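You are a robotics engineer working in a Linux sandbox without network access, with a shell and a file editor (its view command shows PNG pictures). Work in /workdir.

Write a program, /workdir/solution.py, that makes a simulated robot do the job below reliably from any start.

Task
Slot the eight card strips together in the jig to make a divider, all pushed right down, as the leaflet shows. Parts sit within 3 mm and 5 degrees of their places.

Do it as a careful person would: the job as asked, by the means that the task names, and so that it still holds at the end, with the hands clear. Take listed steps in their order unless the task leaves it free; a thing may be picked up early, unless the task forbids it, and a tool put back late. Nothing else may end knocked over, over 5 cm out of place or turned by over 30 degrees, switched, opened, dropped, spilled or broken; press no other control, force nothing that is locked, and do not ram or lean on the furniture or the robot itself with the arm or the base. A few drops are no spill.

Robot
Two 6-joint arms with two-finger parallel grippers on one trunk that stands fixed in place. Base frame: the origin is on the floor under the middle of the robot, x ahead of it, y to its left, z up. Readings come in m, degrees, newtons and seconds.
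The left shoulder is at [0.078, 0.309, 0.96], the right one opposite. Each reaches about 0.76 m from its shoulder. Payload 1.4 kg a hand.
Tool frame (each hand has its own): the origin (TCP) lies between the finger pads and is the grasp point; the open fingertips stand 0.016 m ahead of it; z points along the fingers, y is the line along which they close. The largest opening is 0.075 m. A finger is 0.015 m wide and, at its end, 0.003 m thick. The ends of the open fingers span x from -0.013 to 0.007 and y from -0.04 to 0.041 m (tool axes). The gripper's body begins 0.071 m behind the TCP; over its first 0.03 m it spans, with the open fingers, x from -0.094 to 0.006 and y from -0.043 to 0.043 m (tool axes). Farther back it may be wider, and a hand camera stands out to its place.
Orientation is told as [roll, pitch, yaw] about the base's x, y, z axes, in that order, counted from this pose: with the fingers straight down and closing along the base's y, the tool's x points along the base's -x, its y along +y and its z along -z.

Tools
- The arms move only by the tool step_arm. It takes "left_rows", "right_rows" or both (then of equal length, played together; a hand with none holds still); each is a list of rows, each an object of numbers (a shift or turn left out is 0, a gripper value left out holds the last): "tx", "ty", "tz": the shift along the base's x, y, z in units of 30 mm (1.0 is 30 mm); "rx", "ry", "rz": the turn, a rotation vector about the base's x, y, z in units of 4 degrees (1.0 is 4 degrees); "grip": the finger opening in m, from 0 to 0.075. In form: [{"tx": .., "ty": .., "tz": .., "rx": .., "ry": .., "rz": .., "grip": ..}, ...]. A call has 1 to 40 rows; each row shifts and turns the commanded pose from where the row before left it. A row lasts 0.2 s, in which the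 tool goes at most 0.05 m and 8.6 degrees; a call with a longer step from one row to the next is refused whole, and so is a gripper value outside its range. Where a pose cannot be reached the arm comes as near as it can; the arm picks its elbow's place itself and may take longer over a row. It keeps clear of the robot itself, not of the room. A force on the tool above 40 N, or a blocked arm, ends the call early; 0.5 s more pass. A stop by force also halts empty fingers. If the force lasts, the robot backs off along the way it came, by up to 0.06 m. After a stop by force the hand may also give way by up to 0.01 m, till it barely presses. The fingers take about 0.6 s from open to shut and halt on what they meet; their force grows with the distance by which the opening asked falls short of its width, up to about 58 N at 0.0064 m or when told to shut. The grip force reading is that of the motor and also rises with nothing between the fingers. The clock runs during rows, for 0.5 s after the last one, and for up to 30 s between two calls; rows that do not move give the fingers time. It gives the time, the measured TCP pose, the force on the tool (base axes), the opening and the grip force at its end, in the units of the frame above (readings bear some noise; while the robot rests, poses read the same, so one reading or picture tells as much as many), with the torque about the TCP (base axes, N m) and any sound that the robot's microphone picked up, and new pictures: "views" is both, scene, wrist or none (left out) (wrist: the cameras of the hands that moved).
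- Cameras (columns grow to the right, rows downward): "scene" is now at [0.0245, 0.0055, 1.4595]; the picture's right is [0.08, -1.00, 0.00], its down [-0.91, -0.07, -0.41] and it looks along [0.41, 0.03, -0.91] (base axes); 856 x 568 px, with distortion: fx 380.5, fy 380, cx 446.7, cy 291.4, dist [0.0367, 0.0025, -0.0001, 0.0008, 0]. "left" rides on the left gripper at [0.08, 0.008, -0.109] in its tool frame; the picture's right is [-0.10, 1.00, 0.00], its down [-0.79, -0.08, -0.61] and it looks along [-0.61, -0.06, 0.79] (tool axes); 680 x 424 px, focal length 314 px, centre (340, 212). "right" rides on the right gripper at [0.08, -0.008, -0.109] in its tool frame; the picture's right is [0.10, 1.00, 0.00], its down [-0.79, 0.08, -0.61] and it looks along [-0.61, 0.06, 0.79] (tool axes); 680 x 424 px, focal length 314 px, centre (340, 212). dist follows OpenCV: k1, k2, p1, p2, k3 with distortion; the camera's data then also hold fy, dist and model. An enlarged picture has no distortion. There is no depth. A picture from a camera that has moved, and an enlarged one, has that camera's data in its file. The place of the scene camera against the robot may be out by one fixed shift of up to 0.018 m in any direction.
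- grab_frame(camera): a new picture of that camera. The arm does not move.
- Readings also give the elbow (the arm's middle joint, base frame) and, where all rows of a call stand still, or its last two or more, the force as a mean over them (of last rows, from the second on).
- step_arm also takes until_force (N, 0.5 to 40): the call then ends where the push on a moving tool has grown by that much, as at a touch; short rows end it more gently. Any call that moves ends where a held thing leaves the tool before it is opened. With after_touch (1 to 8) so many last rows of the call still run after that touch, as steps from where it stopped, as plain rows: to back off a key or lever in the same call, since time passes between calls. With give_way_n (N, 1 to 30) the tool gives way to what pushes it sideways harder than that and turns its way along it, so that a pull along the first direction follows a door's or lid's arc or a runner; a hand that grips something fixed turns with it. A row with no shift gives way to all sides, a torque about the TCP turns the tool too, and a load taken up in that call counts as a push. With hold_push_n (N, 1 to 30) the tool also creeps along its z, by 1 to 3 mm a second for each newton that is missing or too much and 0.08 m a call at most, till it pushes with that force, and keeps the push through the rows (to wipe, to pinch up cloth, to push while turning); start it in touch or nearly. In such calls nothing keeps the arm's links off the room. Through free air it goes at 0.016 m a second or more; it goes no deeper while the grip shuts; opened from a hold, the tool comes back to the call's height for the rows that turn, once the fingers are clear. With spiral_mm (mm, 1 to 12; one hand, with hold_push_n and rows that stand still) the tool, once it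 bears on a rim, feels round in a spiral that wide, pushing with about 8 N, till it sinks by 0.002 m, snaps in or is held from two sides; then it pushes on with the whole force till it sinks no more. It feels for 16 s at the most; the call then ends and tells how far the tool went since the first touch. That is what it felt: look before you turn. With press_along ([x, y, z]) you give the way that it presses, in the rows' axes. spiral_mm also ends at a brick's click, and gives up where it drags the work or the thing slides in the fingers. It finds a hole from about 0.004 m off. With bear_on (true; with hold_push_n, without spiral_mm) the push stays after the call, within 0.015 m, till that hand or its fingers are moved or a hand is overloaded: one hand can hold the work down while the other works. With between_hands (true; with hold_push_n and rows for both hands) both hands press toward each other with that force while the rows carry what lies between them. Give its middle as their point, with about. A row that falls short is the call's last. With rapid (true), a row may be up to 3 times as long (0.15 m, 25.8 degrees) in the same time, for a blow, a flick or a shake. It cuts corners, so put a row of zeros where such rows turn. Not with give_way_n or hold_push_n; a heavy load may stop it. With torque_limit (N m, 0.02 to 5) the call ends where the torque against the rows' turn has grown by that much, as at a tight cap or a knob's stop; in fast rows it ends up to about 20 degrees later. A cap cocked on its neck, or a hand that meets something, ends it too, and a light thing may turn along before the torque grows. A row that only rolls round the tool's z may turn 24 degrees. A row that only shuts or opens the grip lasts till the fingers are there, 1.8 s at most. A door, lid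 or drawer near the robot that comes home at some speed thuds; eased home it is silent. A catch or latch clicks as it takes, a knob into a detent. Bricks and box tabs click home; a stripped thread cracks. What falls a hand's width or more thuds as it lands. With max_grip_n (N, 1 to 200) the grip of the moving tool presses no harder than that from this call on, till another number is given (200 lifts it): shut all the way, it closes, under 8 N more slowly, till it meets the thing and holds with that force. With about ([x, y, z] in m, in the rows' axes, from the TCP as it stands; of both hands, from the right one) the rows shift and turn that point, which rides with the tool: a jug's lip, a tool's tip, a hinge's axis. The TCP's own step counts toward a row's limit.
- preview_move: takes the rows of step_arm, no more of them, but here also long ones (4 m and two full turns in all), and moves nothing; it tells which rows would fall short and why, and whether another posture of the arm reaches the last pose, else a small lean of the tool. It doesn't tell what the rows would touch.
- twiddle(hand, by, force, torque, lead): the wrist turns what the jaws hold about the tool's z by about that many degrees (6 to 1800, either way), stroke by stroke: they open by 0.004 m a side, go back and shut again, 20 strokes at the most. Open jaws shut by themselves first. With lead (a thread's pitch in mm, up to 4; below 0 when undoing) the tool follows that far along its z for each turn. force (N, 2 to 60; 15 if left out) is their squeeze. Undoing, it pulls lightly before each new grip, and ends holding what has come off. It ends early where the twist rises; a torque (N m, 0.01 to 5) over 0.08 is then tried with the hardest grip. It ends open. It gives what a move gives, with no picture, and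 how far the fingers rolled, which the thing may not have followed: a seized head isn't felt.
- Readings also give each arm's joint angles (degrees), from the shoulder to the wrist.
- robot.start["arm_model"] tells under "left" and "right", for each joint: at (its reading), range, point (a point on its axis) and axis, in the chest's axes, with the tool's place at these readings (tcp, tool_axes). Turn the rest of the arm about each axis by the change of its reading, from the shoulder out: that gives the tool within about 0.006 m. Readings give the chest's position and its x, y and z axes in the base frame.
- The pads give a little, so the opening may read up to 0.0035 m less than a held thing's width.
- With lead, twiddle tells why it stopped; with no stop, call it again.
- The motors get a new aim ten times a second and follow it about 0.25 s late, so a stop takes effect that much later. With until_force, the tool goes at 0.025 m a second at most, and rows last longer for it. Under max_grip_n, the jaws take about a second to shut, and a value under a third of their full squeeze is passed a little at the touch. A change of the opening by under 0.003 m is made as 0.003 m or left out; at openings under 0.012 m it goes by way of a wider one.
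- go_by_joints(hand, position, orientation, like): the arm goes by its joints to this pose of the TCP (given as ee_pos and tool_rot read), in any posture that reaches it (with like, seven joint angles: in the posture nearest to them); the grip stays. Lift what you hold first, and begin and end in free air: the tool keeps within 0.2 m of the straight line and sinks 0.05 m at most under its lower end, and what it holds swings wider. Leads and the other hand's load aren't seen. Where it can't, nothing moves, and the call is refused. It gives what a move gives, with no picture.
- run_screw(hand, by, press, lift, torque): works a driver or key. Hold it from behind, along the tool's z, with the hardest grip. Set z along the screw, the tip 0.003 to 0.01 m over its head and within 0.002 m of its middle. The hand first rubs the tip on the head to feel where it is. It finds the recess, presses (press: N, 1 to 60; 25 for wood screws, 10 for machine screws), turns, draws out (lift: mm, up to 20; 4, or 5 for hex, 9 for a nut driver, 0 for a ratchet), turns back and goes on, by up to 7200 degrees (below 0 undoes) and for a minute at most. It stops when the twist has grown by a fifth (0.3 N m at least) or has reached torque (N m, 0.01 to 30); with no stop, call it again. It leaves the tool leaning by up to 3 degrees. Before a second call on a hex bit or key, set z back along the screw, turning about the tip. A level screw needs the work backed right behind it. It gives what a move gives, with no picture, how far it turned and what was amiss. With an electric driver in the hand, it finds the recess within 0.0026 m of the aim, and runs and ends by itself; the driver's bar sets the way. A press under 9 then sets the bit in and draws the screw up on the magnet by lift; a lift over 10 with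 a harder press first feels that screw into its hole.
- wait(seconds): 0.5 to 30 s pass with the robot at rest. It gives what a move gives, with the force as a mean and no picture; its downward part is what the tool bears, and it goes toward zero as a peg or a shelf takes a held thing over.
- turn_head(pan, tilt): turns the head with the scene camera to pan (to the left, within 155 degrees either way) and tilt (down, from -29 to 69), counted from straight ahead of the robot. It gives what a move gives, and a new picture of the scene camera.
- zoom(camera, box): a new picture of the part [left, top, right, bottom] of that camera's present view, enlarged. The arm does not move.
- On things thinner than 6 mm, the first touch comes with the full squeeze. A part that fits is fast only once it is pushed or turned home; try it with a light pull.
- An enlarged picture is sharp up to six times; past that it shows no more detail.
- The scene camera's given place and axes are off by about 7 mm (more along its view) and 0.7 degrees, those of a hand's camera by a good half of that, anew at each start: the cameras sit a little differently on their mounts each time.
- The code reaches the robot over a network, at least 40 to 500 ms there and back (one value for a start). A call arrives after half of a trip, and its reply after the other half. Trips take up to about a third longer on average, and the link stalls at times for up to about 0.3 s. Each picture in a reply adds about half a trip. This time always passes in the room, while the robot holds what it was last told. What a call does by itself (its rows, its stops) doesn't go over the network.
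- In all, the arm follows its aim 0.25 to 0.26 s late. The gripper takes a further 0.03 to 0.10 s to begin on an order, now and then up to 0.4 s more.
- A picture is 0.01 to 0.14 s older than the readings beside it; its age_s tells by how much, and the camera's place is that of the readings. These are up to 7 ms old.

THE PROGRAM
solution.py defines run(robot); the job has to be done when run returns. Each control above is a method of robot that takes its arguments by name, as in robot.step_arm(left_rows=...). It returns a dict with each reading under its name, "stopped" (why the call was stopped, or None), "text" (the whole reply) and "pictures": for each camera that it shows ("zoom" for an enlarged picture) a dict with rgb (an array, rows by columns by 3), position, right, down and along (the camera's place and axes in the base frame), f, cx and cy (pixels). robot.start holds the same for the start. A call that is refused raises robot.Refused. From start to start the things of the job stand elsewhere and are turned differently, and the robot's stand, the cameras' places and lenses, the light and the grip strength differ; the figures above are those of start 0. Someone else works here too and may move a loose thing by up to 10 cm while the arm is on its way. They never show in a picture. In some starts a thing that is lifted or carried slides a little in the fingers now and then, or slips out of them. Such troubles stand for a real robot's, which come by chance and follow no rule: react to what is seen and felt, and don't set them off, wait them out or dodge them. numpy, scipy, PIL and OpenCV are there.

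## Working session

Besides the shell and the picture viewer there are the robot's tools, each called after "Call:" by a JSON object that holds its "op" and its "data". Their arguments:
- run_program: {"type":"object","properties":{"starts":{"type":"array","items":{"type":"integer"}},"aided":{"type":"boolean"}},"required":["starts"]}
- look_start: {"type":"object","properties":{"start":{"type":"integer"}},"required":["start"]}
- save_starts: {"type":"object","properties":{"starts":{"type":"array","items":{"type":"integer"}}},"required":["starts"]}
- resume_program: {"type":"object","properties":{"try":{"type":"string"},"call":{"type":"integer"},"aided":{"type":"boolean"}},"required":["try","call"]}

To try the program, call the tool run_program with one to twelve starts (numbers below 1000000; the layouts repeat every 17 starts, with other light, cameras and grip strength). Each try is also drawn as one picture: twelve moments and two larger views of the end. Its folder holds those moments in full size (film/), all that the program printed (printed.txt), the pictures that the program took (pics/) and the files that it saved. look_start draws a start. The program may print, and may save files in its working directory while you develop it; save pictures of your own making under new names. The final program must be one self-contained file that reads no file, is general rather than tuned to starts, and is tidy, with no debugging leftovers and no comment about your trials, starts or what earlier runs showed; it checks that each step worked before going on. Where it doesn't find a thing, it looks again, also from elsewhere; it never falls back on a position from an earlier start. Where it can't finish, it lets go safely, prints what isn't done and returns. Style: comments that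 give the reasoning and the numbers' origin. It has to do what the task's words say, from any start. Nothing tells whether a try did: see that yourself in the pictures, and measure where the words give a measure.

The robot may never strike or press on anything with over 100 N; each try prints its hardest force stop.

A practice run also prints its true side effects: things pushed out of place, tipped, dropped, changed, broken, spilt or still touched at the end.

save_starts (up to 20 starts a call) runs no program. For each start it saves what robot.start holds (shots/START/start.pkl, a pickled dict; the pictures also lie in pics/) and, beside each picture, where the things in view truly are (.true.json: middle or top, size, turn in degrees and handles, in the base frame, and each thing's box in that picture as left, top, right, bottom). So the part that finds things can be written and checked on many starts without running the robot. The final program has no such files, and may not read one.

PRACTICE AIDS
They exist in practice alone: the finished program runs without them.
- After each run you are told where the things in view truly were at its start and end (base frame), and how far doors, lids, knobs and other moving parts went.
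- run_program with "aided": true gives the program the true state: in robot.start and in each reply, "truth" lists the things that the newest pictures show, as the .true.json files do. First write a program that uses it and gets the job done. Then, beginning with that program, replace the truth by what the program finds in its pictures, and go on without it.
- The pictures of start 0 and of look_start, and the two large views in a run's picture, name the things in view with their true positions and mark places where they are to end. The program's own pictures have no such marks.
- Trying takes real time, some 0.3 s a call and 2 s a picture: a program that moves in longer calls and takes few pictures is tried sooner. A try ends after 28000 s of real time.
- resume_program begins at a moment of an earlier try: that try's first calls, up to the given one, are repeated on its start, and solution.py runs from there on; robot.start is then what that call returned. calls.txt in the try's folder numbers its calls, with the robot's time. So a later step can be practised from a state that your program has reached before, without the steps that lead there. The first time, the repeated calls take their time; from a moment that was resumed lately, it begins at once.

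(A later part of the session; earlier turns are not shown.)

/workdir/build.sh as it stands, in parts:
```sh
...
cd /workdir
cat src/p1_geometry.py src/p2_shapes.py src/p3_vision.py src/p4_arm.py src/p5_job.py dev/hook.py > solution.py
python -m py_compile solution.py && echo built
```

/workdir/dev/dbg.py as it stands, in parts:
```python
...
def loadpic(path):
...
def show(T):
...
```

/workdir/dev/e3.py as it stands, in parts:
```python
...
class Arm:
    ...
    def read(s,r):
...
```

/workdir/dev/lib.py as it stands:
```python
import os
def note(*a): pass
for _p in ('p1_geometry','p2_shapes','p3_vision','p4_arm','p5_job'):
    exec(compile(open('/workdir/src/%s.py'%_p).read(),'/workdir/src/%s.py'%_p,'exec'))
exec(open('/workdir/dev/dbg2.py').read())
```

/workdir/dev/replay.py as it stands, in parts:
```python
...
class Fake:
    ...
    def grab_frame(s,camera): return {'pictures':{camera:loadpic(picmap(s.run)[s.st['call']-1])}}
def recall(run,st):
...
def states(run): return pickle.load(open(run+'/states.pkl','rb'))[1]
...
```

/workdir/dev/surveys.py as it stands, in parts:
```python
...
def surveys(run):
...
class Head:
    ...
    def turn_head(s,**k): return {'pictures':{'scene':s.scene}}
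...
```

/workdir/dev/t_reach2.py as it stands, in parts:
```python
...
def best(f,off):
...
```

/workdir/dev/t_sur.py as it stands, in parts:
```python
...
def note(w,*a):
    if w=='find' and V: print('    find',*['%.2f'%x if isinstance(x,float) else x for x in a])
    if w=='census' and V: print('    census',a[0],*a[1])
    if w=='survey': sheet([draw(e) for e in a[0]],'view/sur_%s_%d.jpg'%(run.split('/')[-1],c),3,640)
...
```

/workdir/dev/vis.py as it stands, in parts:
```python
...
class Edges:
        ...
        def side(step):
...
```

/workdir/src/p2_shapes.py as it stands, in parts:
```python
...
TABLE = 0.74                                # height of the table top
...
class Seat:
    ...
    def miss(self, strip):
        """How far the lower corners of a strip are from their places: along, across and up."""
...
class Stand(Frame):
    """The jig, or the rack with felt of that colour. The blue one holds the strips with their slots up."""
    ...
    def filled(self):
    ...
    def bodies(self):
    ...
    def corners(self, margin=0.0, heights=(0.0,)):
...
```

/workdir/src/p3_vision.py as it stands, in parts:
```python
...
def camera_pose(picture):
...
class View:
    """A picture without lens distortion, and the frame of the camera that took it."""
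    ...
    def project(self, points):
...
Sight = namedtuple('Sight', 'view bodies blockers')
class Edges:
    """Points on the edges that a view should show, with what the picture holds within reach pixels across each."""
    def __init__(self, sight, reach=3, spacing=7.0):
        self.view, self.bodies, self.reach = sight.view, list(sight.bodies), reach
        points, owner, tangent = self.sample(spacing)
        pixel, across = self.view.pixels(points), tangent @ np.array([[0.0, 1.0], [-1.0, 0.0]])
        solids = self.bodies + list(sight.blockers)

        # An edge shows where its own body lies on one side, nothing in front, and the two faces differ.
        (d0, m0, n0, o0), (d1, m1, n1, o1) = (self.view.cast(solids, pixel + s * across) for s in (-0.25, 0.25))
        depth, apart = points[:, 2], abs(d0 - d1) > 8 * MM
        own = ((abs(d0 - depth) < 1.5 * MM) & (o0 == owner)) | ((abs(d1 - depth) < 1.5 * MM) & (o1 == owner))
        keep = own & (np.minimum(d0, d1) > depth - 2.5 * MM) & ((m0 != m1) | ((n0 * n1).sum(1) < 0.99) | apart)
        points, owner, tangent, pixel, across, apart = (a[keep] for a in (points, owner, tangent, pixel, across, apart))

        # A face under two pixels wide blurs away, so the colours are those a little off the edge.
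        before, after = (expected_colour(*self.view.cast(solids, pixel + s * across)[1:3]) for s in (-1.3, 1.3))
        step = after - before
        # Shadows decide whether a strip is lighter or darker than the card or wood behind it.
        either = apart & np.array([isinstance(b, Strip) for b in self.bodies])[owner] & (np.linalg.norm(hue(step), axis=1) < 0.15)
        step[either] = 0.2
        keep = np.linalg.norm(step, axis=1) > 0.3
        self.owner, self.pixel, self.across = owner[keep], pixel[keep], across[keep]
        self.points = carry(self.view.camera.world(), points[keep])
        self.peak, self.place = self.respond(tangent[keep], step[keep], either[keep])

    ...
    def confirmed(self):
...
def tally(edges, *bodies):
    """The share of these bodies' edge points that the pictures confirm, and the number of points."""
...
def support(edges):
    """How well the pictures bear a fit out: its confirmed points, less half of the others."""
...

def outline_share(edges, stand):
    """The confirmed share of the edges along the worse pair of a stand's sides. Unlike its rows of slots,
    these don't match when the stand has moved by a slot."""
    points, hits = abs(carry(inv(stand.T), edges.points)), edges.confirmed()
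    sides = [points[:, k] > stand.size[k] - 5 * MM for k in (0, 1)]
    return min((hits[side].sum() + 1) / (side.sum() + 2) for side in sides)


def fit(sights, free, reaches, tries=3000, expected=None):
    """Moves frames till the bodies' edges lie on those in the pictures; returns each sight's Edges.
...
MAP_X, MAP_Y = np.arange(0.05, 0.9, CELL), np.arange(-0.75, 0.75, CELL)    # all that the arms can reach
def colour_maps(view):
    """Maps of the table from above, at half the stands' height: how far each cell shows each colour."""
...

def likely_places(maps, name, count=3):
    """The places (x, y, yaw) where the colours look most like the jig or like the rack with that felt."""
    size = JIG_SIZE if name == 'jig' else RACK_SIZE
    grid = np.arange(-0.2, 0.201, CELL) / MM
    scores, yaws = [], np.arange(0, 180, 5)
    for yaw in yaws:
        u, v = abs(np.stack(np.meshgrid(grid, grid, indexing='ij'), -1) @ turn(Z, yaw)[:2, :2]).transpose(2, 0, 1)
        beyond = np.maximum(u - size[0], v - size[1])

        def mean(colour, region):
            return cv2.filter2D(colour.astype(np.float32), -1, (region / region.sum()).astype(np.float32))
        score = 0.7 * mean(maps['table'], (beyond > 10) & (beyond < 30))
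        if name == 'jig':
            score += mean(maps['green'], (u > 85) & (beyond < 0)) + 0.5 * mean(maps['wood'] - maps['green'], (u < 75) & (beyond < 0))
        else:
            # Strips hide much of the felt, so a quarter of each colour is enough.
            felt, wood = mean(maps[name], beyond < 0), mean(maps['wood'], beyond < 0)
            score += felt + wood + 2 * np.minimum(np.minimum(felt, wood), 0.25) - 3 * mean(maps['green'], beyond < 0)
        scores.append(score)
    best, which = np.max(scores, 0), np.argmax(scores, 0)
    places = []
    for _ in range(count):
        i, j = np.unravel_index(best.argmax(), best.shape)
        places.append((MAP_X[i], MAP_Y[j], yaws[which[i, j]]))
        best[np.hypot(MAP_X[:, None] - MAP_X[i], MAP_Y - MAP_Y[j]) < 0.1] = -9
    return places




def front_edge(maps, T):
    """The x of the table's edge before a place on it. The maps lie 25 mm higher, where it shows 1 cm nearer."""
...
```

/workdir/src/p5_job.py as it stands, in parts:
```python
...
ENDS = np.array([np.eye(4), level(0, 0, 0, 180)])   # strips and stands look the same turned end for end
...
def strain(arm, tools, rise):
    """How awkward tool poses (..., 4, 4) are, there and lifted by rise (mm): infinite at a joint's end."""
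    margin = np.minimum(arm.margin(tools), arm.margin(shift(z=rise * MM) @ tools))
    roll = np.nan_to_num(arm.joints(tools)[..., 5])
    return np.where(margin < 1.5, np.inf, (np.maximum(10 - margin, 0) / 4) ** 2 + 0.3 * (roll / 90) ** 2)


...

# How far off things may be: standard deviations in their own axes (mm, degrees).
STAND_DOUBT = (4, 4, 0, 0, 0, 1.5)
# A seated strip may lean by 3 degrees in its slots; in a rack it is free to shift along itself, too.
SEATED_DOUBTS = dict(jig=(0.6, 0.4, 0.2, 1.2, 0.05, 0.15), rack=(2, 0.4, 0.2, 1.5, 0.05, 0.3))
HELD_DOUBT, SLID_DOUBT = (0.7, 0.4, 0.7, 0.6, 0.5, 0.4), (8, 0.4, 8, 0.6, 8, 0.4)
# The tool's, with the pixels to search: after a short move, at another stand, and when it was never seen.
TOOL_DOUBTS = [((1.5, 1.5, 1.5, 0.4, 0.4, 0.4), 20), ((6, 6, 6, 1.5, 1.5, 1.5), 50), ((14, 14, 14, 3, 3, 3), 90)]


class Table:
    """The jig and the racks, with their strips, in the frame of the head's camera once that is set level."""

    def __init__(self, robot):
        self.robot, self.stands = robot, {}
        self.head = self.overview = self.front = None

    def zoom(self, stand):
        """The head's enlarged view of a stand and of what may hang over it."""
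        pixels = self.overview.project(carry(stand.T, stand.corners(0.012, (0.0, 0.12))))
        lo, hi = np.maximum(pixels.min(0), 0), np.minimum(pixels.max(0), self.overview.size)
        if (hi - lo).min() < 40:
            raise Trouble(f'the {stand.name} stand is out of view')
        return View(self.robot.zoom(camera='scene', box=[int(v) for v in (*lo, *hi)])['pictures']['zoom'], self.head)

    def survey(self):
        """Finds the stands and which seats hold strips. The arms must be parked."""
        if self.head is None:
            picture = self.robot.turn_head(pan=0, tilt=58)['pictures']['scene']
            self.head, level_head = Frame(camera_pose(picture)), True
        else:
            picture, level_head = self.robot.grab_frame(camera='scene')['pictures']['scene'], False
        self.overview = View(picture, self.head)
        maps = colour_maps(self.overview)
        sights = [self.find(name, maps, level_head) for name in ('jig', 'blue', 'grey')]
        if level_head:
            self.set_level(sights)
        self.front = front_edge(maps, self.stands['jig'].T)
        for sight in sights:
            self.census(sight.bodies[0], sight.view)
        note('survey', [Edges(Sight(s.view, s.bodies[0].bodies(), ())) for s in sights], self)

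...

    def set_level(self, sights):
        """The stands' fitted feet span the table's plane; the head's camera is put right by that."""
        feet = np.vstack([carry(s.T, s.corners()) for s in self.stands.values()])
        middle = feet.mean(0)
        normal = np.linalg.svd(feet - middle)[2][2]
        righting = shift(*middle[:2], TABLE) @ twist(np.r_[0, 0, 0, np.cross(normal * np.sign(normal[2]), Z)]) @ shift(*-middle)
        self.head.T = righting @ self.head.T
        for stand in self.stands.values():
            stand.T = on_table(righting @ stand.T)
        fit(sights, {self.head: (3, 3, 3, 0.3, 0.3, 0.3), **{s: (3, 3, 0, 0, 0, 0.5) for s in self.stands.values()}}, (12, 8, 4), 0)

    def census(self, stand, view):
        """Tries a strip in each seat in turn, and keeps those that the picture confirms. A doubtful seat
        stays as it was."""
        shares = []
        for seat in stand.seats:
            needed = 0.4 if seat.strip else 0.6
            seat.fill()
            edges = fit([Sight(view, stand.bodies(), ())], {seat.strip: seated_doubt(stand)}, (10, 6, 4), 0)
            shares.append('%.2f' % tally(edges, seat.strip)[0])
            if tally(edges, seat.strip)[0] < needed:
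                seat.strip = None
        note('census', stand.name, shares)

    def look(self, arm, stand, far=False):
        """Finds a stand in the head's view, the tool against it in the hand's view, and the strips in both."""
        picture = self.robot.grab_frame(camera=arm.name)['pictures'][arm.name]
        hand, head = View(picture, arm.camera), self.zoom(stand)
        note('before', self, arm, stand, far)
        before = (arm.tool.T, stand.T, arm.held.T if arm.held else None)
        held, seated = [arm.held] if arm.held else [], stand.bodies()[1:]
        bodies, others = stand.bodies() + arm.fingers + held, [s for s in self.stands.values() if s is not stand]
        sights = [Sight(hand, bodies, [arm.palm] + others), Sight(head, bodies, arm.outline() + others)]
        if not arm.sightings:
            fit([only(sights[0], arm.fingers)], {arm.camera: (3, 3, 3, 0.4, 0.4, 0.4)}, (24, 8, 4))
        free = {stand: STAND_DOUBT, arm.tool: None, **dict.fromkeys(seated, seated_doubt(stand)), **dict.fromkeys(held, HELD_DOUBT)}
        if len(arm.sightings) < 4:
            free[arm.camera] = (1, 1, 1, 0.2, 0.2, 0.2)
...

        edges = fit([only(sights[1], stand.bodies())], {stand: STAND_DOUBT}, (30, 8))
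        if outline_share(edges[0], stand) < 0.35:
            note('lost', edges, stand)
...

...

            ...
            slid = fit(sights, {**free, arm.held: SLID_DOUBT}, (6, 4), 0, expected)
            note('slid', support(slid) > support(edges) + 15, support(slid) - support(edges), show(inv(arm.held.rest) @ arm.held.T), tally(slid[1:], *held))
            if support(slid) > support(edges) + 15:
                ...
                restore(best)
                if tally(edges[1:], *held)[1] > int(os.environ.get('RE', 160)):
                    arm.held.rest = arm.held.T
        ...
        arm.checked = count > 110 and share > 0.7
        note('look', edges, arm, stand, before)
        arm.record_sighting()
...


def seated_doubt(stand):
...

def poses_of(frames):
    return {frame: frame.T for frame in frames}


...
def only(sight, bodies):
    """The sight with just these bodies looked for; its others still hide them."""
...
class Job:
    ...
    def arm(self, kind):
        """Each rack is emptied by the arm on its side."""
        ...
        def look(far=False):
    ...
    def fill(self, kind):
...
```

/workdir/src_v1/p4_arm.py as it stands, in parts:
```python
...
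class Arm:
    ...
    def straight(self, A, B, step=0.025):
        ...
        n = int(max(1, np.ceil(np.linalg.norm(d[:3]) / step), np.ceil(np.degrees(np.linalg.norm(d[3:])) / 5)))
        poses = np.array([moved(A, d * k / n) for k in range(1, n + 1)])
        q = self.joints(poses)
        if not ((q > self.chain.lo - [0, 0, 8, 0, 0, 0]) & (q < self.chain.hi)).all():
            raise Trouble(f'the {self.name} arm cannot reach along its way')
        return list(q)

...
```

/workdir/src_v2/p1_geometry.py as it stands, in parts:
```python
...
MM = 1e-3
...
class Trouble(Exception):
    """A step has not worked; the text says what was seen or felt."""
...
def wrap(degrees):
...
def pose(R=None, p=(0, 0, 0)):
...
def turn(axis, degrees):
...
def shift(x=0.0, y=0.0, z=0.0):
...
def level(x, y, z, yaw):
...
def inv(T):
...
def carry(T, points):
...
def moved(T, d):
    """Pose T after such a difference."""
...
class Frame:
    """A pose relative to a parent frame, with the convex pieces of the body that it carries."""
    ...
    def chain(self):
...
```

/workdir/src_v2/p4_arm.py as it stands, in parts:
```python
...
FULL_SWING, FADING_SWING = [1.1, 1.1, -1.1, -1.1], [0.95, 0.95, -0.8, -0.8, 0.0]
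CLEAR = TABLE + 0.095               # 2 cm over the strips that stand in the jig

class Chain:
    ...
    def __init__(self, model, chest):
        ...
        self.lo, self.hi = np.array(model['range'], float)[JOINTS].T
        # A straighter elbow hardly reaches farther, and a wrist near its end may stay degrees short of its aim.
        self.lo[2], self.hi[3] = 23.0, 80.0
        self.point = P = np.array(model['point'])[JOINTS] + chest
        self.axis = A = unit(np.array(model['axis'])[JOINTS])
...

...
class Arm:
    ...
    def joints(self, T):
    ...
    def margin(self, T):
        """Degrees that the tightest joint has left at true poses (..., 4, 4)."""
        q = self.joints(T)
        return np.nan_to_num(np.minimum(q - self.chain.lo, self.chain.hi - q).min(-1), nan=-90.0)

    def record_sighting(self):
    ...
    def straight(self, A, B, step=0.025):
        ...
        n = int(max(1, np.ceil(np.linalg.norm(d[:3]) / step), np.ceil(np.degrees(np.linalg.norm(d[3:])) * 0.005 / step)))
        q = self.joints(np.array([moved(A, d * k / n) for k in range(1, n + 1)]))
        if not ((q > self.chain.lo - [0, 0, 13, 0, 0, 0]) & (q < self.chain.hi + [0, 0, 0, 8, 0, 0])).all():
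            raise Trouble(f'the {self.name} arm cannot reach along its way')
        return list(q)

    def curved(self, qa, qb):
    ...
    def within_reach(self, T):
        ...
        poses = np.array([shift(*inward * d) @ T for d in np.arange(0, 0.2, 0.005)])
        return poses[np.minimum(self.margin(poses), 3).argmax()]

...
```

```bash
cd /workdir && cat > dev/t_felt.py <<'E'
exec(open('/workdir/dev/surveys.py').read())
L=json.load(open('dev/layouts.json'))
x,y=np.meshgrid(MAP_X,MAP_Y,indexing='ij'); cells=np.stack([x,y,0*x+TABLE],-1)
items=[(r,int(r.split('start')[1])%17,loadpic(surveys(r)[0][1])) for r in sorted(glob.glob('runs/01[2-5]_*'))]
items+=[('shot%d'%k,k,pickle.load(open(f'shots/{k}/start.pkl','rb'))['pictures']['scene']) for k in range(17)]
for r,k,p in items:
    v=View(p,Frame(camera_pose(p))); maps=colour_maps(v); out=[]
    for n in ('jig','blue','grey'):
        t=L[str(k)][n]; c=likely_places(maps,n,2); d=np.hypot(c[0][0]-t[0],c[0][1]-t[1])
        T=level(c[0][0],c[0][1],TABLE,c[0][2]); inside=(abs(carry(inv(T),cells)[...,:2])<.095).all(-1)
        out.append('%s d%3.0f a%3.0f b%.2f g%.2f'%(n,d*1e3,wrap(4*(c[0][2]-t[2]))/4,maps['blue'][inside].mean(),maps['grey'][inside].mean()))
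    print('%-18s'%r,' | '.join(out))
E
python dev/t_felt.py
```

```text
Traceback (most recent call last):
  File "/workdir/dev/t_felt.py", line 4, in <module>
    items=[(r,int(r.split('start')[1])%17,loadpic(surveys(r)[0][1])) for r in sorted(glob.glob('runs/01[2-5]_*'))]
                                                  ~~~~~~~~~~^^^
IndexError: list index out of range
```

```bash
cd /workdir && sed -i "s/sorted(glob.glob('runs\/01\[2-5\]_\*'))\]/sorted(glob.glob('runs\/01[2-5]_*')) if surveys(r)]/" dev/t_felt.py && python dev/t_felt.py
```

```text
runs/013_start12   jig d 18 a  0 b0.00 g0.02 | blue d 21 a  0 b0.27 g0.09 | grey d 16 a  2 b0.00 g0.23
runs/013_start2    jig d 15 a -1 b0.00 g0.01 | blue d 21 a -5 b0.33 g0.10 | grey d 19 a  1 b0.00 g0.40
runs/013_start4    jig d  9 a  0 b0.00 g0.01 | blue d 22 a -6 b0.39 g0.13 | grey d 22 a  1 b0.00 g0.34
runs/013_start5    jig d 28 a -2 b0.00 g0.01 | blue d 26 a  1 b0.21 g0.11 | grey d 25 a  1 b0.00 g0.18
runs/013_start8    jig d 16 a  2 b0.00 g0.01 | blue d 10 a  4 b0.17 g0.11 | grey d 17 a -1 b0.00 g0.18
runs/015_start18   jig d 10 a  4 b0.00 g0.01 | blue d  2 a -4 b0.29 g0.10 | grey d  7 a  3 b0.00 g0.44
runs/015_start21   jig d 26 a  0 b0.00 g0.01 | blue d 48 a -6 b0.39 g0.16 | grey d 17 a  1 b0.00 g0.33
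runs/015_start22   jig d 17 a -2 b0.00 g0.01 | blue d 15 a  1 b0.20 g0.08 | grey d 15 a  1 b0.00 g0.20
runs/015_start23   jig d 27 a  0 b0.00 g0.01 | blue d 37 a  3 b0.29 g0.11 | grey d 26 a  3 b0.00 g0.26
runs/015_start24   jig d  6 a  2 b0.00 g0.00 | blue d 10 a -2 b0.19 g0.09 | grey d  3 a  1 b0.00 g0.29
runs/015_start25   jig d 16 a  2 b0.00 g0.01 | blue d 18 a  4 b0.16 g0.11 | grey d 24 a -1 b0.00 g0.18
runs/015_start26   jig d 16 a  1 b0.00 g0.01 | blue d 10 a -3 b0.29 g0.10 | grey d 19 a  4 b0.00 g0.38
runs/015_start27   jig d 20 a -1 b0.00 g0.01 | blue d 16 a -4 b0.23 g0.10 | grey d 10 a -1 b0.00 g0.49
runs/015_start28   jig d 21 a  3 b0.00 g0.01 | blue d 18 a  2 b0.09 g0.04 | grey d 22 a -1 b0.00 g0.29
runs/015_start29   jig d 14 a  0 b0.00 g0.02 | blue d  9 a  0 b0.27 g0.16 | grey d 11 a  2 b0.00 g0.21
runs/015_start32   jig d  4 a -1 b0.00 g0.01 | blue d  6 a  0 b0.28 g0.11 | grey d  2 a  7 b0.00 g0.21
runs/015_start33   jig d 26 a  1 b0.00 g0.02 | blue d 21 a -4 b0.32 g0.14 | grey d 28 a  1 b0.00 g0.34
shot0              jig d  6 a  1 b0.00 g0.01 | blue d  6 a  2 b0.23 g0.11 | grey d  8 a  1 b0.00 g0.17
shot1              jig d 20 a -1 b0.00 g0.21 | blue d 30 a  1 b0.23 g0.29 | grey d 21 a  3 b0.00 g0.47
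shot2              jig d 22 a -1 b0.00 g0.07 | blue d 37 a -5 b0.26 g0.20 | grey d 23 a  1 b0.00 g0.40
shot3              jig d  5 a  2 b0.00 g0.01 | blue d 21 a -2 b0.25 g0.12 | grey d  4 a  1 b0.00 g0.30
shot4              jig d 15 a  0 b0.00 g0.05 | blue d532 a  9 b0.00 g0.00 | grey d 25 a  1 b0.00 g0.36
shot5              jig d 24 a -2 b0.00 g0.01 | blue d 26 a  1 b0.19 g0.11 | grey d 22 a  1 b0.00 g0.19
shot6              jig d 15 a  0 b0.00 g0.01 | blue d  9 a  3 b0.30 g0.17 | grey d 14 a -2 b0.00 g0.34
shot7              jig d 12 a  2 b0.00 g0.00 | blue d  3 a -2 b0.21 g0.10 | grey d 18 a  1 b0.00 g0.28
shot8              jig d 16 a  2 b0.00 g0.01 | blue d 10 a  4 b0.17 g0.12 | grey d 17 a -1 b0.00 g0.17
shot9              jig d 17 a  1 b0.00 g0.11 | blue d 18 a -3 b0.24 g0.21 | grey d 15 a  4 b0.00 g0.38
shot10             jig d 24 a -1 b0.00 g0.01 | blue d 17 a -4 b0.23 g0.13 | grey d 13 a  4 b0.00 g0.48
shot11             jig d  9 a -2 b0.00 g0.01 | blue d 16 a  2 b0.08 g0.06 | grey d 20 a -1 b0.00 g0.27
shot12             jig d 21 a  0 b0.00 g0.05 | blue d 26 a  0 b0.27 g0.10 | grey d 29 a  2 b0.00 g0.63
shot13             jig d  4 a -1 b0.00 g0.01 | blue d 10 a -3 b0.22 g0.26 | grey d  3 a -2 b0.00 g0.36
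shot14             jig d  3 a -1 b0.00 g0.01 | blue d 10 a  2 b0.28 g0.08 | grey d  6 a  2 b0.00 g0.22
shot15             jig d 10 a -1 b0.00 g0.02 | blue d698 a-30 b0.00 g0.00 | grey d 16 a  2 b0.00 g0.46
shot16             jig d 28 a  1 b0.00 g0.02 | blue d 31 a -4 b0.32 g0.14 | grey d 38 a  1 b0.00 g0.32
```

```bash
cd /workdir && cp -r src src_v3 && python - <<'E'
def sub(path, pairs):
    s=open(path).read()
    for a,b in pairs:
        assert s.count(a)==1,(s.count(a),a)
        s=s.replace(a,b)
    open(path,'w').write(s)

sub('src/p3_vision.py',[
('''def outline_share(edges, stand):
    """The confirmed share of the edges along the worse pair of a stand's sides. Unlike its rows of slots,
    these don't match when the stand has moved by a slot."""
    points, hits = abs(carry(inv(stand.T), edges.points)), edges.confirmed()
    sides = [points[:, k] > stand.size[k] - 5 * MM for k in (0, 1)]
    return min((hits[side].sum() + 1) / (side.sum() + 2) for side in sides)
''','''def likeness(edges, stand):
    """How well a stand fits: over 0.7 where it is, under 0.5 elsewhere. Its rows of slots also match a slot
    off, so the edges along its worse pair of sides count for half."""
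    points, hits = abs(carry(inv(stand.T), edges.points)), edges.confirmed()
    sides = [points[:, k] > stand.size[k] - 5 * MM for k in (0, 1)]
    return (hits.sum() / (len(hits) + 1) + min((hits[side].sum() + 1) / (side.sum() + 2) for side in sides)) / 2
'''),
('''        self.view, self.bodies, self.reach = sight.view, list(sight.bodies), reach
''','''        self.sight, self.view, self.bodies, self.reach = sight, sight.view, list(sight.bodies), reach
'''),
('''    best, which = np.max(scores, 0), np.argmax(scores, 0)
    places = []
''','''    best, which = np.max(scores, 0), np.argmax(scores, 0)
    # The racks are alike but for their felt; at least a twelfth of the blue one shows blue, and none of the rest.
    best[(cv2.blur(maps['blue'], (35, 35)) > 0.03) != (name == 'blue')] -= 1
    places = []
'''),
('''    return places




def front_edge''','''    return places


def front_edge'''),
('def likely_places(maps, name, count=3):','def likely_places(maps, name, count=2):'),
])

sub('src/p4_arm.py',[
('''CLEAR = TABLE + 0.095 ''','''# Degrees from each joint's end within which it is better not planned: the elbow's last 28 reach only 3 cm
# farther, and a wrist near its end may stay degrees short of its aim.
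RESERVE = np.array([10.0, 10.0, 28.0, 18.0, 10.0, 10.0])
CLEAR = TABLE + 0.095 '''),
('''        # A straighter elbow hardly reaches farther, and a wrist near its end may stay degrees short of its aim.
        self.lo[2], self.hi[3] = 23.0, 80.0
''','''        self.lo[2], self.hi[3] = 10.0, 88.0     # so that swinging the aims keeps elbow and wrist off their stops
'''),
('''        """Degrees that the tightest joint has left at true poses (..., 4, 4)."""
        q = self.joints(T)
        return np.nan_to_num(np.minimum(q - self.chain.lo, self.chain.hi - q).min(-1), nan=-90.0)
''','''        """The share of its reserve that the tightest joint has left at true poses (..., 4, 4)."""
        q = self.joints(T)
        return np.nan_to_num((np.minimum(q - self.chain.lo, self.chain.hi - q) / RESERVE).min(-1), nan=-9.0)
'''),
('''        q = self.joints(np.array([moved(A, d * k / n) for k in range(1, n + 1)]))
        if not ((q > self.chain.lo - [0, 0, 13, 0, 0, 0]) & (q < self.chain.hi + [0, 0, 0, 8, 0, 0])).all():
            raise Trouble(f'the {self.name} arm cannot reach along its way')
        return list(q)
''','''        poses = np.array([moved(A, d * k / n) for k in range(1, n + 1)])
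        if self.margin(poses).min() < min(self.margin(A), 0) or np.isnan(self.joints(poses)).any():
            raise Trouble(f'the {self.name} arm cannot reach along its way')
        return list(self.joints(poses))
'''),
('np.minimum(self.margin(poses), 3).argmax()','np.minimum(self.margin(poses), 0.55).argmax()'),
])
E
python - <<'E'
import pickle
s=pickle.load(open('/workdir/shots/8/start.pkl','rb'))
print(s['arm_model']['left']['range'])
E
```

```text
[[-148.0, 173.0], [-88.0, 118.0], [0.0, 0.0], [2.0, 175.0], [-88.0, 88.0], [2.0, 178.0], [-118.0, 118.0]]
```

```bash
cd /workdir && cat > dev/sub.py <<'E'
def sub(path, pairs):
    s=open(path).read()
    for a,b in pairs:
        assert s.count(a)==1,(s.count(a),a)
        s=s.replace(a,b)
    open(path,'w').write(s)
def between(path,a,b,new):
    s=open(path).read(); assert s.count(a)==1,(s.count(a),a); i=s.index(a); j=s.index(b,i) if b else len(s)
    open(path,'w').write(s[:i]+new+s[j:])
E
python - <<'E'
exec(open('dev/sub.py').read())
sub('src/p4_arm.py',[
("        self.lo[2], self.hi[3] = 10.0, 88.0     # so that swinging the aims keeps elbow and wrist off their stops\n","        self.lo[2] = 10.0       # a straighter elbow reaches only 2 mm farther\n"),
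(" or np.isnan(self.joints(poses)).any():",":"),
])
P='src/p5_job.py'
sub(P,[
('''    return np.where(margin < 1.5, np.inf, (np.maximum(10 - margin, 0) / 4) ** 2 + 0.3 * (roll / 90) ** 2)''',
 '''    return np.where(margin < 0, np.inf, 20 * np.maximum(1 - margin, 0) ** 2 + 0.3 * (roll / 90) ** 2)'''),
])
between(P,'# How far off things may be','    def set_level','''# How far off things may be: standard deviations in their own axes (mm, degrees).
STAND_DOUBT = (4, 4, 0, 0, 0, 1.5)
# A seated strip may lean by 3 degrees in its slots; in a rack it is free to shift along itself, too.
SEATED_DOUBTS = dict(jig=(0.6, 0.4, 0.2, 1.2, 0.05, 0.15), rack=(2, 0.4, 0.2, 1.5, 0.05, 0.3))
RISEN_DOUBT = (0.6, 0.4, 4, 1.2, 1.5, 0.15)
HELD_DOUBT, SLID_DOUBT = (0.7, 0.4, 0.7, 0.6, 0.5, 0.4), (8, 0.4, 8, 0.6, 8, 0.4)
# The tool's, with the pixels to search: after a short move, at another stand, and when it was never seen.
TOOL_DOUBTS = [((1.5, 1.5, 1.5, 0.4, 0.4, 0.4), 20), ((6, 6, 6, 1.5, 1.5, 1.5), 50), ((14, 14, 14, 3, 3, 3), 90)]
PANS, TILT = (0, 20, -20), 58       # each of these poses of the head shows all that the arms can reach


class Table:
    """The jig and the racks, with their strips, in the frame of the head's camera once that is set level."""

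    def __init__(self, robot):
        self.robot, self.stands = robot, {}
        self.pan = self.head = self.overview = self.front = None

    def zoom(self, stand):
        """The head's enlarged view of a stand and of what may hang over it."""
        pixels = self.overview.project(carry(stand.T, stand.corners(0.012, (0.0, 0.12))))
        lo = np.clip(pixels.min(0), 0, self.overview.size - 50)
        hi = np.clip(pixels.max(0), lo + 50, self.overview.size)
        return View(self.robot.zoom(camera='scene', box=[int(v) for v in (*lo, *hi)])['pictures']['zoom'], self.head)

    def survey(self):
        """Finds the stands and which seats hold strips, turning the head if need be. The arms must be parked."""
        for pan in sorted(PANS, key=lambda pan: pan != self.pan):
            turned = pan != self.pan
            if turned:
                picture = self.robot.turn_head(pan=pan, tilt=TILT)['pictures']['scene']
                self.pan, self.head = None, Frame(camera_pose(picture))
            else:
                picture = self.robot.grab_frame(camera='scene')['pictures']['scene']
            self.overview = View(picture, self.head)
            maps = colour_maps(self.overview)
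            sights = {name: self.find(name, maps, turned) for name in ('jig', 'blue', 'grey')}
            if all(sights.values()):
                break
        else:
            raise Trouble('not found: ' + ', '.join(f'the {name} stand' for name in sights if not sights[name]))
        if turned:
            self.set_level(list(sights.values()))
        self.pan, self.front = pan, front_edge(maps, self.stands['jig'].T)
        for name, sight in sights.items():
            self.census(self.stands[name], sight.view)
        note('survey', [Edges(Sight(s.view, s.bodies[0].bodies(), ())) for s in sights.values()], self)

    def find(self, name, maps, tilted):
        """Looks for a stand where it was and where the colours suggest it; returns its enlarged sight, or None.
        While the head's camera is not set level, the stand may seem tilted."""
        stand = self.stands.get(name)
        places = [level(x, y, TABLE, yaw + quarter) for x, y, yaw in likely_places(maps, name) for quarter in (0, 90)]
        if stand:
            # Of the two ways round that look alike, the one nearer to how it stood keeps its seats' order.
            places = [stand.T] + [T @ ENDS[int(T[:2, 0] @ stand.T[:2, 0] < 0)] for T in places]
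        else:
            stand = Stand(name, np.eye(4))
            for seat in stand.seats if name != 'jig' else ():
                seat.fill()
        results, last = [], stand.T
        for rank, stand.T in enumerate(places):
            edges, = fit([Sight(self.overview, stand.bodies(), ())], {stand: (15, 15, 10 * tilted, 0.3 * tilted, 0.3 * tilted, 6)}, (20, 8, 4))
            results.append((likeness(edges, stand) - 0.03 * rank, stand.T))
        for _, stand.T in sorted(results, key=lambda result: -result[0])[:3]:
            sight = Sight(self.zoom(stand), stand.bodies(), ())
            edges, = fit([sight], {stand: (3, 3, 8 * tilted, 0.7 * tilted, 0.7 * tilted, 1)}, (20, 8, 4))
            note('find', name, ' '.join('%.2f' % r[0] for r in results), '%.2f' % likeness(edges, stand))
            if likeness(edges, stand) > 0.6:
                self.stands[name] = stand
                return sight
        stand.T = last
        return None

''')
between(P,'    def census(','    def look(','''    def census(self, stand, view):
        """Tries a strip in each seat in turn, and keeps those that the picture confirms: 0.8 and more of the
        edges of one that is there, under 0.45 of one that isn't. A doubtful seat stays as it was."""
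        for seat in stand.seats:
            needed = 0.45 if seat.strip else 0.65
            seat.fill()
            edges = fit([Sight(view, stand.bodies(), ())], {seat.strip: seated_doubt(stand)}, (10, 6, 4), 0)
            note('census', stand, seat, tally(edges, seat.strip)[0])
            if tally(edges, seat.strip)[0] < needed:
                seat.strip = None

''')
sub(P,[
('''        before = (arm.tool.T, stand.T, arm.held.T if arm.held else None)
''',''),
('''        edges = fit([only(sights[1], stand.bodies())], {stand: STAND_DOUBT}, (30, 8))
        if outline_share(edges[0], stand) < 0.35:''','''        edges = fit([only(sights[1], stand.bodies())], {stand: STAND_DOUBT}, (30, 8))
        if likeness(edges[0], stand) < 0.55:'''),
("int(os.environ.get('RE', 160))","160"),
("note('look', edges, arm, stand, before)","note('look', edges, arm, stand)"),
("note('slid', support(slid) > support(edges) + 15, support(slid) - support(edges), show(inv(arm.held.rest) @ arm.held.T), tally(slid[1:], *held))","note('slid', support(slid) - support(edges), arm, tally(slid[1:], *held))"),
('''def poses_of(frames):''','''def rise_of(seat, sights):
    """How far (mm) the higher end of the strip in a seat stands over its place."""
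    seated = seat.strip.T
    fit([only(sight, [seat.strip]) for sight in sights], {seat.strip: RISEN_DOUBT}, (20, 6, 4), 500, {seat.strip: seat.T})
    rise, seat.strip.T = seat.miss(seat.strip)[:, 2].max() / MM, seated
    return rise


def poses_of(frames):'''),
])
E
sed -i "s/if w=='census' and V: print('    census',a\[0\],\*a\[1\])/if w=='census':\n        CS.append('%.2f'%a[2])\n        if a[1] is a[0].seats[-1] and V: print('    census',a[0].name,*CS); CS.clear()/; s/^V=int/CS=[]; V=int/" dev/t_sur.py
export OMP_NUM_THREADS=1; (python dev/t_sur.py runs/015_start{18,24,28} > /tmp/a.txt 2>&1 & python dev/t_sur.py runs/015_start{29,33,27} > /tmp/b.txt 2>&1; wait); cat /tmp/a.txt /tmp/b.txt
```

```text
    find jig 0.95 0.25 0.24 0.08 0.95
    find blue 0.91 0.36 0.21 0.03 0.98
    find grey 0.85 0.38 0.08 -0.00 0.99
    census jig 0.06 0.04 0.04 0.05 0.38 0.00 0.00 0.40
    census blue 0.94 0.96 0.95 0.87
    census grey 0.98 0.99 1.00 1.00
runs/015_start18 3 jig 450 -27 87 ........; blue 392 257 5 xxxx; grey 483 -299 157 xxxx; zooms 3 made 0 cpu 3.9
    find jig 0.19 0.89 0.32 0.12 -0.01 0.64
    find blue 0.93 0.90 0.33 0.19 -0.03 0.75
    find grey 0.86 0.83 0.33 0.03 -0.02 0.64
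    census jig 0.05 0.03 0.04 0.04 0.06 0.00 0.00 0.50
    census blue 0.90 0.98 0.95 0.97
    census grey 0.58 0.89 0.95 0.97
runs/015_start18 49 jig 424 -40 108 ........; blue 392 256 5 xxxx; grey 484 -298 157 xxxx; zooms 3 made 2 cpu 3.2
    find jig 0.93 0.90 0.32 0.13 -0.01 0.64
    find blue 0.93 0.90 0.37 0.18 0.00 0.76
    find grey 0.86 0.83 0.29 0.06 -0.02 0.67
    census jig 0.04 0.03 0.02 0.04 0.06 0.00 0.00 0.48
    census blue 0.93 0.98 0.98 0.95
    census grey 0.61 0.92 0.97 0.97
runs/015_start18 65 jig 424 -40 108 ........; blue 392 257 5 xxxx; grey 484 -299 157 xxxx; zooms 3 made 2 cpu 3.2
    find jig 0.91 0.40 0.19 0.08 0.89
    find blue 0.89 0.43 0.18 0.04 0.89
    find grey 0.88 0.46 0.06 -0.06 0.98
    census jig 0.01 0.00 0.01 0.01 0.04 0.00 0.00 0.27
    census blue 0.98 1.00 0.97 0.98
    census grey 0.99 0.99 0.99 1.00
runs/015_start24 2 jig 518 98 78 ........; blue 532 351 3 xxxx; grey 579 -179 14 xxxx; zooms 3 made 1 cpu 3.5
    find jig 0.90 0.87 0.34 0.17 0.04 0.88
    find blue 0.90 0.87 0.41 0.09 0.00 0.86
    find grey 0.91 0.88 0.46 0.02 -0.07 0.99
    census jig 0.01 0.01 0.00 0.00 0.05 0.00 0.00 0.27
    census blue 0.98 0.98 0.94 0.98
    census grey 0.99 1.00 0.99 0.99
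runs/015_start24 13 jig 518 98 78 ........; blue 532 352 3 xxxx; grey 579 -179 14 xxxx; zooms 3 made 1 cpu 3.5
    find jig 0.76 0.73 0.35 0.10 -0.03 0.82
    find blue 0.88 0.85 0.41 0.09 0.00 0.84
    find grey 0.84 0.81 0.42 -0.03 -0.05 0.91
    census jig 0.64 0.04 0.01 0.02 0.02 0.01 0.02 0.33
    census blue 0.98 0.98 0.94 0.98
    census grey 0.99 0.01 0.99 0.96
runs/015_start24 108 jig 495 96 58 ........; blue 532 352 3 xxxx; grey 579 -179 14 x.xx; zooms 3 made 1 cpu 3.4
    find jig 0.86 0.18 0.17 0.08 0.94
    find blue 0.83 0.40 -0.01 -0.01 0.97
    find grey 0.88 0.43 0.02 0.01 0.98
    census jig 0.08 0.08 0.07 0.04 0.05 0.00 0.00 0.28
    census blue 0.98 0.97 0.95 0.90
    census grey 0.97 0.96 1.00 0.98
runs/015_start28 2 jig 456 72 8 ........; blue 448 368 148 xxxx; grey 440 -194 17 xxxx; zooms 3 made 0 cpu 3.9
    find jig 0.87 0.84 0.14 0.12 -0.00 0.94
    find blue 0.86 0.83 0.36 0.07 0.00 0.98
    find grey 0.90 0.87 0.37 0.03 -0.03 0.98
    census jig 0.07 0.06 0.07 0.03 0.05 0.00 0.00 0.27
    census blue 0.99 0.97 0.96 0.95
    census grey 0.96 0.96 1.00 0.99
runs/015_start28 30 jig 456 72 8 ........; blue 448 368 148 xxxx; grey 439 -194 17 xxxx; zooms 3 made 0 cpu 3.9
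    find jig 0.88 0.85 0.16 0.11 0.00 0.95
    find blue 0.86 0.83 0.36 0.07 0.01 0.98
    find grey 0.90 0.87 0.36 0.05 -0.01 0.98
    census jig 0.07 0.05 0.06 0.03 0.06 0.00 0.00 0.28
    census blue 0.99 0.97 0.96 0.95
    census grey 0.97 0.96 1.00 1.00
runs/015_start28 89 jig 456 72 8 ........; blue 448 368 148 xxxx; grey 439 -194 17 xxxx; zooms 3 made 0 cpu 3.7
    find jig 0.82 0.42 0.17 0.03 0.91
    find blue 0.83 0.37 0.28 0.02 0.77
    find grey 0.79 0.45 0.07 -0.00 0.72
    census jig 0.21 0.01 0.02 0.02 0.30 0.01 0.00 0.02
    census blue 0.86 0.94 0.98 0.98
    census grey 0.93 0.89 0.88 0.71
runs/015_start29 3 jig 530 -52 151 ........; blue 555 210 0 xxxx; grey 555 -374 -2 xxxx; zooms 3 made 2 cpu 3.2
    find jig 0.83 0.80 0.40 0.15 0.01 0.91
    find blue 0.78 0.75 0.31 0.25 -0.01 0.77
    find grey 0.81 0.78 0.38 0.00 -0.01 0.72
    census jig 0.22 0.01 0.02 0.04 0.27 0.00 0.00 0.04
    census blue 0.86 0.97 0.97 0.92
    census grey 0.93 0.85 0.90 0.76
runs/015_start29 7 jig 530 -52 151 ........; blue 555 210 0 xxxx; grey 555 -374 -2 xxxx; zooms 3 made 2 cpu 3.2
    find jig 0.81 0.78 0.37 0.17 0.01 0.91
    find blue 0.79 0.76 0.32 0.25 0.03 0.74
    find grey 0.80 0.77 0.39 0.03 -0.02 0.72
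    census jig 0.22 0.02 0.01 0.03 0.27 0.01 0.00 0.05
    census blue 0.86 0.94 0.93 0.92
    census grey 0.91 0.84 0.90 0.76
runs/015_start29 23 jig 530 -52 151 ........; blue 555 211 0 xxxx; grey 555 -374 -2 xxxx; zooms 3 made 2 cpu 3.2
    find jig 0.87 0.33 0.19 0.12 0.96
    find blue 0.81 0.16 0.29 0.00 0.98
    find grey 0.86 0.43 0.08 0.03 0.98
    census jig 0.01 0.04 0.05 0.05 0.34 0.00 0.00 0.04
    census blue 0.97 0.95 0.94 0.93
    census grey 0.99 1.00 1.00 0.99
runs/015_start33 3 jig 560 -63 160 ........; blue 532 234 5 xxxx; grey 582 -337 169 xxxx; zooms 3 made 0 cpu 3.7
    find jig 0.85 0.82 0.33 0.24 0.00 0.97
    find blue 0.83 0.80 0.37 0.24 -0.01 0.98
    find grey 0.87 0.84 0.42 0.07 -0.05 0.98
    census jig 0.02 0.03 0.06 0.05 0.31 0.00 0.00 0.04
    census blue 0.97 0.94 0.94 0.93
    census grey 0.99 0.99 1.00 0.99
runs/015_start33 35 jig 560 -63 160 ........; blue 532 234 5 xxxx; grey 582 -337 169 xxxx; zooms 3 made 0 cpu 3.6
    find jig 0.22 0.51 0.07 -0.00 -0.05 0.60
    find jig 0.22 0.51 0.07 -0.00 -0.05 0.09
    find jig 0.22 0.51 0.07 -0.00 -0.05 0.34
    find blue 0.70 0.67 0.36 0.20 0.13 0.66
    find grey 0.73 0.70 0.41 0.08 -0.03 0.68
    find jig 0.20 0.50 0.11 0.03 -0.04 0.61
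    find blue 0.69 0.66 0.19 0.20 0.12 0.64
    find grey 0.75 0.18 0.10 0.66 0.35 0.68
    census jig 0.67 0.77 0.77 0.75 0.96 0.97 0.97 1.00
    census blue 0.23 0.13 0.00 0.39
    census grey 0.00 0.00 0.04 0.38
runs/015_start33 352 jig 526 -57 137 xxxxxxxx; blue 532 235 5 ....; grey 582 -337 169 ....; zooms 8 made 4 cpu 5.7
    find jig 0.88 0.38 0.16 0.02 0.94
    find blue 0.88 0.41 0.12 0.12 0.98
    find grey 0.90 0.13 0.03 -0.01 0.99
    census jig 0.21 0.02 0.03 0.03 0.08 0.00 0.00 0.11
    census blue 0.93 0.95 0.98 0.95
    census grey 0.98 1.00 1.00 0.99
runs/015_start27 3 jig 503 93 170 ........; blue 514 345 9 xxxx; grey 453 -219 165 xxxx; zooms 3 made 0 cpu 3.8
    find jig 0.91 0.88 0.32 0.14 0.01 0.95
    find blue 0.89 0.86 0.39 0.06 0.10 0.99
    find grey 0.90 0.87 0.08 0.04 -0.05 0.99
    census jig 0.21 0.03 0.03 0.03 0.08 0.00 0.00 0.11
    census blue 0.94 0.97 0.97 0.97
    census grey 0.98 1.00 1.00 0.99
runs/015_start27 30 jig 503 93 170 ........; blue 514 345 9 xxxx; grey 453 -219 165 xxxx; zooms 3 made 0 cpu 3.6
    find jig 0.24 0.70 0.24 0.25 0.17 0.81
    find blue 0.71 0.69 0.35 0.01 -0.00 0.74
    find grey 0.85 0.82 0.10 -0.03 0.02 0.93
    census jig 0.98 0.97 0.95 0.95 0.30 0.05 0.04 0.06
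    census blue 0.04 0.02 0.03 0.20
    census grey 0.99 0.99 1.00 0.08
runs/015_start27 205 jig 478 76 150 xxxx....; blue 514 345 9 ....; grey 453 -219 165 xxx.; zooms 3 made 0 cpu 3.8
```

```bash
cd /workdir && cat > dev/t_final.py <<'E'
exec(open('/workdir/dev/surveys.py').read())
CS=[]
def note(w,*a):
    if w=='census': CS.append('%.2f'%a[2])
    if w=='find': CS.append('%s %s'%(a[0],a[2]))
for run in sys.argv[1:]:
    S=surveys(run); c,scene,zooms=S[-1]; st=states(run)[-1]
    if c<st['call']: print(run,'no final survey'); continue
    tb,arm,stand,_,_=recall(run,st); del tb.zoom; tb.robot=Head(scene,zooms); tb.pan=0; CS.clear()
    try: tb.survey()
    except Trouble as x: print(run,x); continue
    jig=tb.stands['jig']; sight=Sight(tb.zoom(jig),jig.bodies(),())
    print(run,*CS,'made',tb.robot.made)
    print('   rise',np.array([rise_of(s,[sight]) for s in jig.filled()]))
    for dz,tilt in ((4,0),(8,0),(2,1.2)):
        out=[]
        for s in jig.filled():
            T,T0=s.T,s.strip.T; s.T=s.strip.T=s.strip.rest=T@shift(z=-dz*MM)@pose(turn(Y,tilt)); out.append(rise_of(s,[sight])); s.T=s.strip.rest=T; s.strip.T=T0
        print('   if',dz,tilt,np.array(out))
E
export OMP_NUM_THREADS=1; (python dev/t_final.py runs/015_start{21,22,23,25} runs/014_start{0,13} > /tmp/a.txt 2>&1 & python dev/t_final.py runs/015_start{26,32,33} runs/014_start{2,3} > /tmp/b.txt 2>&1; wait); cat /tmp/a.txt /tmp/b.txt
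```

```text
runs/015_start21 jig 0.97 blue 0.94 grey 0.99 0.98 0.98 0.98 0.95 0.97 0.98 0.98 0.97 0.21 0.18 0.20 0.15 0.21 0.01 0.01 0.00 made 0
   rise [ 0.54  0.81  1.03  1.19 -0.71  0.05  0.38  0.1 ]
   if 4 0 [4.46 4.7  4.91 5.06 3.17 3.78 4.06 3.81]
   if 8 0 [ 8.37  8.6   8.8   8.95  6.9   3.27 -0.1  -3.08]
   if 2 1.2 [3.92 4.18 4.6  4.62 3.13 3.85 4.16 3.83]
runs/015_start22 jig 0.97 blue 0.99 grey 0.98 0.99 0.98 0.96 0.95 0.96 0.99 0.98 0.93 0.06 0.04 0.04 0.04 0.01 0.02 0.01 0.01 made 0
   rise [-0.09  0.07  0.15  0.23  0.   -0.26 -0.34 -0.4 ]
   if 4 0 [4.05 3.88 4.   4.58 3.85 3.31 3.23 3.17]
   if 8 0 [7.69 7.81 8.12 8.   7.18 4.09 3.94 6.76]
   if 2 1.2 [3.82 3.91 3.97 4.02 3.29 3.38 3.27 1.29]
runs/015_start23 jig 0.94 blue 0.99 grey 0.99 0.95 0.99 0.98 0.98 0.98 0.97 0.99 0.98 0.09 0.03 0.03 0.03 0.22 0.00 0.02 0.01 made 0
   rise [0.29 1.1  1.22 1.31 1.08 0.82 1.87 1.99]
   if 4 0 [2.59 0.68 0.09 0.52 4.95 4.66 5.69 4.62]
   if 8 0 [4.41 2.   0.09 0.29 8.82 7.45 9.55 7.88]
   if 2 1.2 [ 2.88  1.63 -0.11 -0.8   4.93  4.65  5.68  5.19]
runs/015_start25 jig 0.96 blue 0.99 grey 0.98 0.99 0.99 1.00 0.96 0.96 0.97 0.99 0.96 0.05 0.03 0.06 0.07 0.01 0.02 0.02 0.01 made 0
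   rise [ 1.54  1.55  0.71  0.85  0.58  0.35 -0.16  0.1 ]
   if 4 0 [1.62 0.92 3.85 3.62 3.74 4.18 3.79 3.98]
   if 8 0 [3.73 2.79 3.39 2.74 7.21 7.28 7.23 7.92]
   if 2 1.2 [4.14 3.77 1.48 1.32 2.85 3.22 3.05 3.64]
Traceback (most recent call last):
  File "/workdir/dev/t_final.py", line 7, in <module>
    S=surveys(run); c,scene,zooms=S[-1]; st=states(run)[-1]
                                  ~^^^^
IndexError: list index out of range
runs/015_start26 jig 0.95 blue 0.99 grey 0.98 0.98 0.99 0.95 0.95 0.99 0.99 0.98 0.97 0.08 0.04 0.03 0.21 0.22 0.01 0.00 0.05 made 0
   rise [ 0.16  0.54  0.65  0.77  1.4   0.27 -0.57 -0.44]
   if 4 0 [4.08 4.44 4.52 4.62 4.88 3.55 2.74 0.48]
   if 8 0 [ 7.53  8.04  7.77  8.03  7.3   6.89  5.06 -0.43]
   if 2 1.2 [4.08 4.22 4.34 4.33 4.04 3.8  3.25 1.42]
runs/015_start32 jig 0.95 blue 0.98 grey 0.98 0.99 0.97 0.99 0.97 0.98 0.99 0.97 0.99 0.06 0.03 0.03 0.24 0.23 0.02 0.02 0.01 made 0
   rise [ 1.59  1.51  1.33  1.25  0.84  0.03 -0.05  0.27]
   if 4 0 [5.18 5.18 4.92 4.82 4.22 3.84 3.8  4.16]
   if 8 0 [8.28 8.64 8.17 8.27 7.58 7.65 7.67 8.04]
   if 2 1.2 [5.11 4.61 4.09 3.69 4.23 3.83 3.68 4.08]
runs/015_start33 jig 0.86 blue 0.80 grey 0.82 1.00 1.00 1.00 1.00 0.96 0.96 0.96 0.99 0.25 0.15 0.00 0.43 0.00 0.00 0.04 0.38 made 2
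   rise [0.42 0.62 0.72 0.68 0.49 0.77 1.02 1.61]
   if 4 0 [4.25 4.39 4.5  4.22 4.36 4.63 4.88 5.13]
   if 8 0 [7.71 7.52 7.51 7.05 8.25 8.52 8.75 8.58]
   if 2 1.2 [4.29 4.38 4.5  4.37 4.39 4.62 4.9  5.38]
Traceback (most recent call last):
  File "/workdir/dev/t_final.py", line 7, in <module>
    S=surveys(run); c,scene,zooms=S[-1]; st=states(run)[-1]
                                  ~^^^^
IndexError: list index out of range
```

```bash
cd /workdir && cat > dev/t_rise.py <<'E'
exec(open('/workdir/dev/replay.py').read())
for run in sys.argv[1:]:
    SS=states(run); A=[]; B=[]; C=[]; S=[]
    for a,st in zip(SS,SS[1:]):
        if not (a['held'] and not st['held'] and st['stand']=='jig' and st['loose'] and 'stand1' in st): continue
        tb,arm,stand,loose,far=recall(run,st); seat=stand.seats[st['loose'][0]]
        for s in stand.filled(): s.strip.T=s.T
        edges=tb.look(arm,stand); sights=[e.sight for e in edges]
        A.append(rise_of(seat,sights)); S.append(tally(edges,seat.strip)[0])
        for out,dz,tilt in ((B,4,0),(C,8,0)):
            s=seat; T,T0=s.T,s.strip.T; s.T=s.strip.T=s.strip.rest=T@shift(z=-dz*MM)@pose(turn(Y,tilt)); out.append(rise_of(s,sights)); s.T=s.strip.rest=T; s.strip.T=T0
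    print(run,np.round(A,1),np.round(B,1),np.round(C,1),'min share %.2f'%min(S),flush=True)
E
export OMP_NUM_THREADS=1; (python dev/t_rise.py runs/015_start{21,22,23,25} > /tmp/a.txt 2>&1 & python dev/t_rise.py runs/015_start{26,32,33,27} > /tmp/b.txt 2>&1; wait); cat /tmp/a.txt /tmp/b.txt
```

```text
runs/015_start21 [0.4 0.6 0.8 0.6 2.1 1.2 0.5 1.3] [4.4 4.6 4.8 4.6 5.6 4.4 4.5 5.2] [8.4 8.6 8.8 8.5 7.  7.6 8.4 8.9] min share 0.85
runs/015_start22 [ 0.4  0.9  0.8  0.9  1.  -0.1  0.1  0.8] [4.4 4.9 4.7 4.8 2.3 2.3 3.9 4.5] [8.4 8.9 8.6 8.7 2.9 5.2 7.8 8.4] min share 0.88
runs/015_start23 [1.2 0.4 0.2 0.7 0.7 0.2 0.5 0.7] [1.  3.9 3.9 4.7 4.7 4.2 4.7 4.5] [0.5 7.1 7.7 8.7 8.6 8.2 8.7 8.3] min share 0.85
runs/015_start25 [1.2 0.2 0.4 0.5 1.3 0.7 1.  0.1] [4.  4.  4.1 4.3 5.3 4.7 5.  4. ] [6.6 7.7 8.2 8.3 9.3 8.6 9.  8. ] min share 0.91
runs/015_start26 [0.5 0.7 0.9 0.8 1.7 0.4 0.9 1.3] [4.5 2.2 2.1 4.8 5.4 4.1 4.7 5.2] [8.5 6.2 6.1 5.6 8.1 8.  8.5 9.1] min share 0.86
runs/015_start32 [0.9 3.  1.5 1.  0.9 0.6 0.5 0.5] [4.9 6.3 5.2 4.3 4.9 4.6 4.5 4.4] [8.8 9.8 8.9 4.  8.9 8.6 8.5 8.3] min share 0.93
runs/015_start33 [0.4 0.6 4.  0.7 0.8 0.5 0.9 1.1] [4.4 4.6 3.7 4.6 4.8 4.5 4.9 5.1] [8.4 8.6 7.8 8.5 8.8 8.4 8.9 9.1] min share 0.83
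runs/015_start27 [0.5 0.7 1.1 1.2] [4.5 4.6 5.  5.2] [8.4 8.6 9.  9.2] min share 0.91
```

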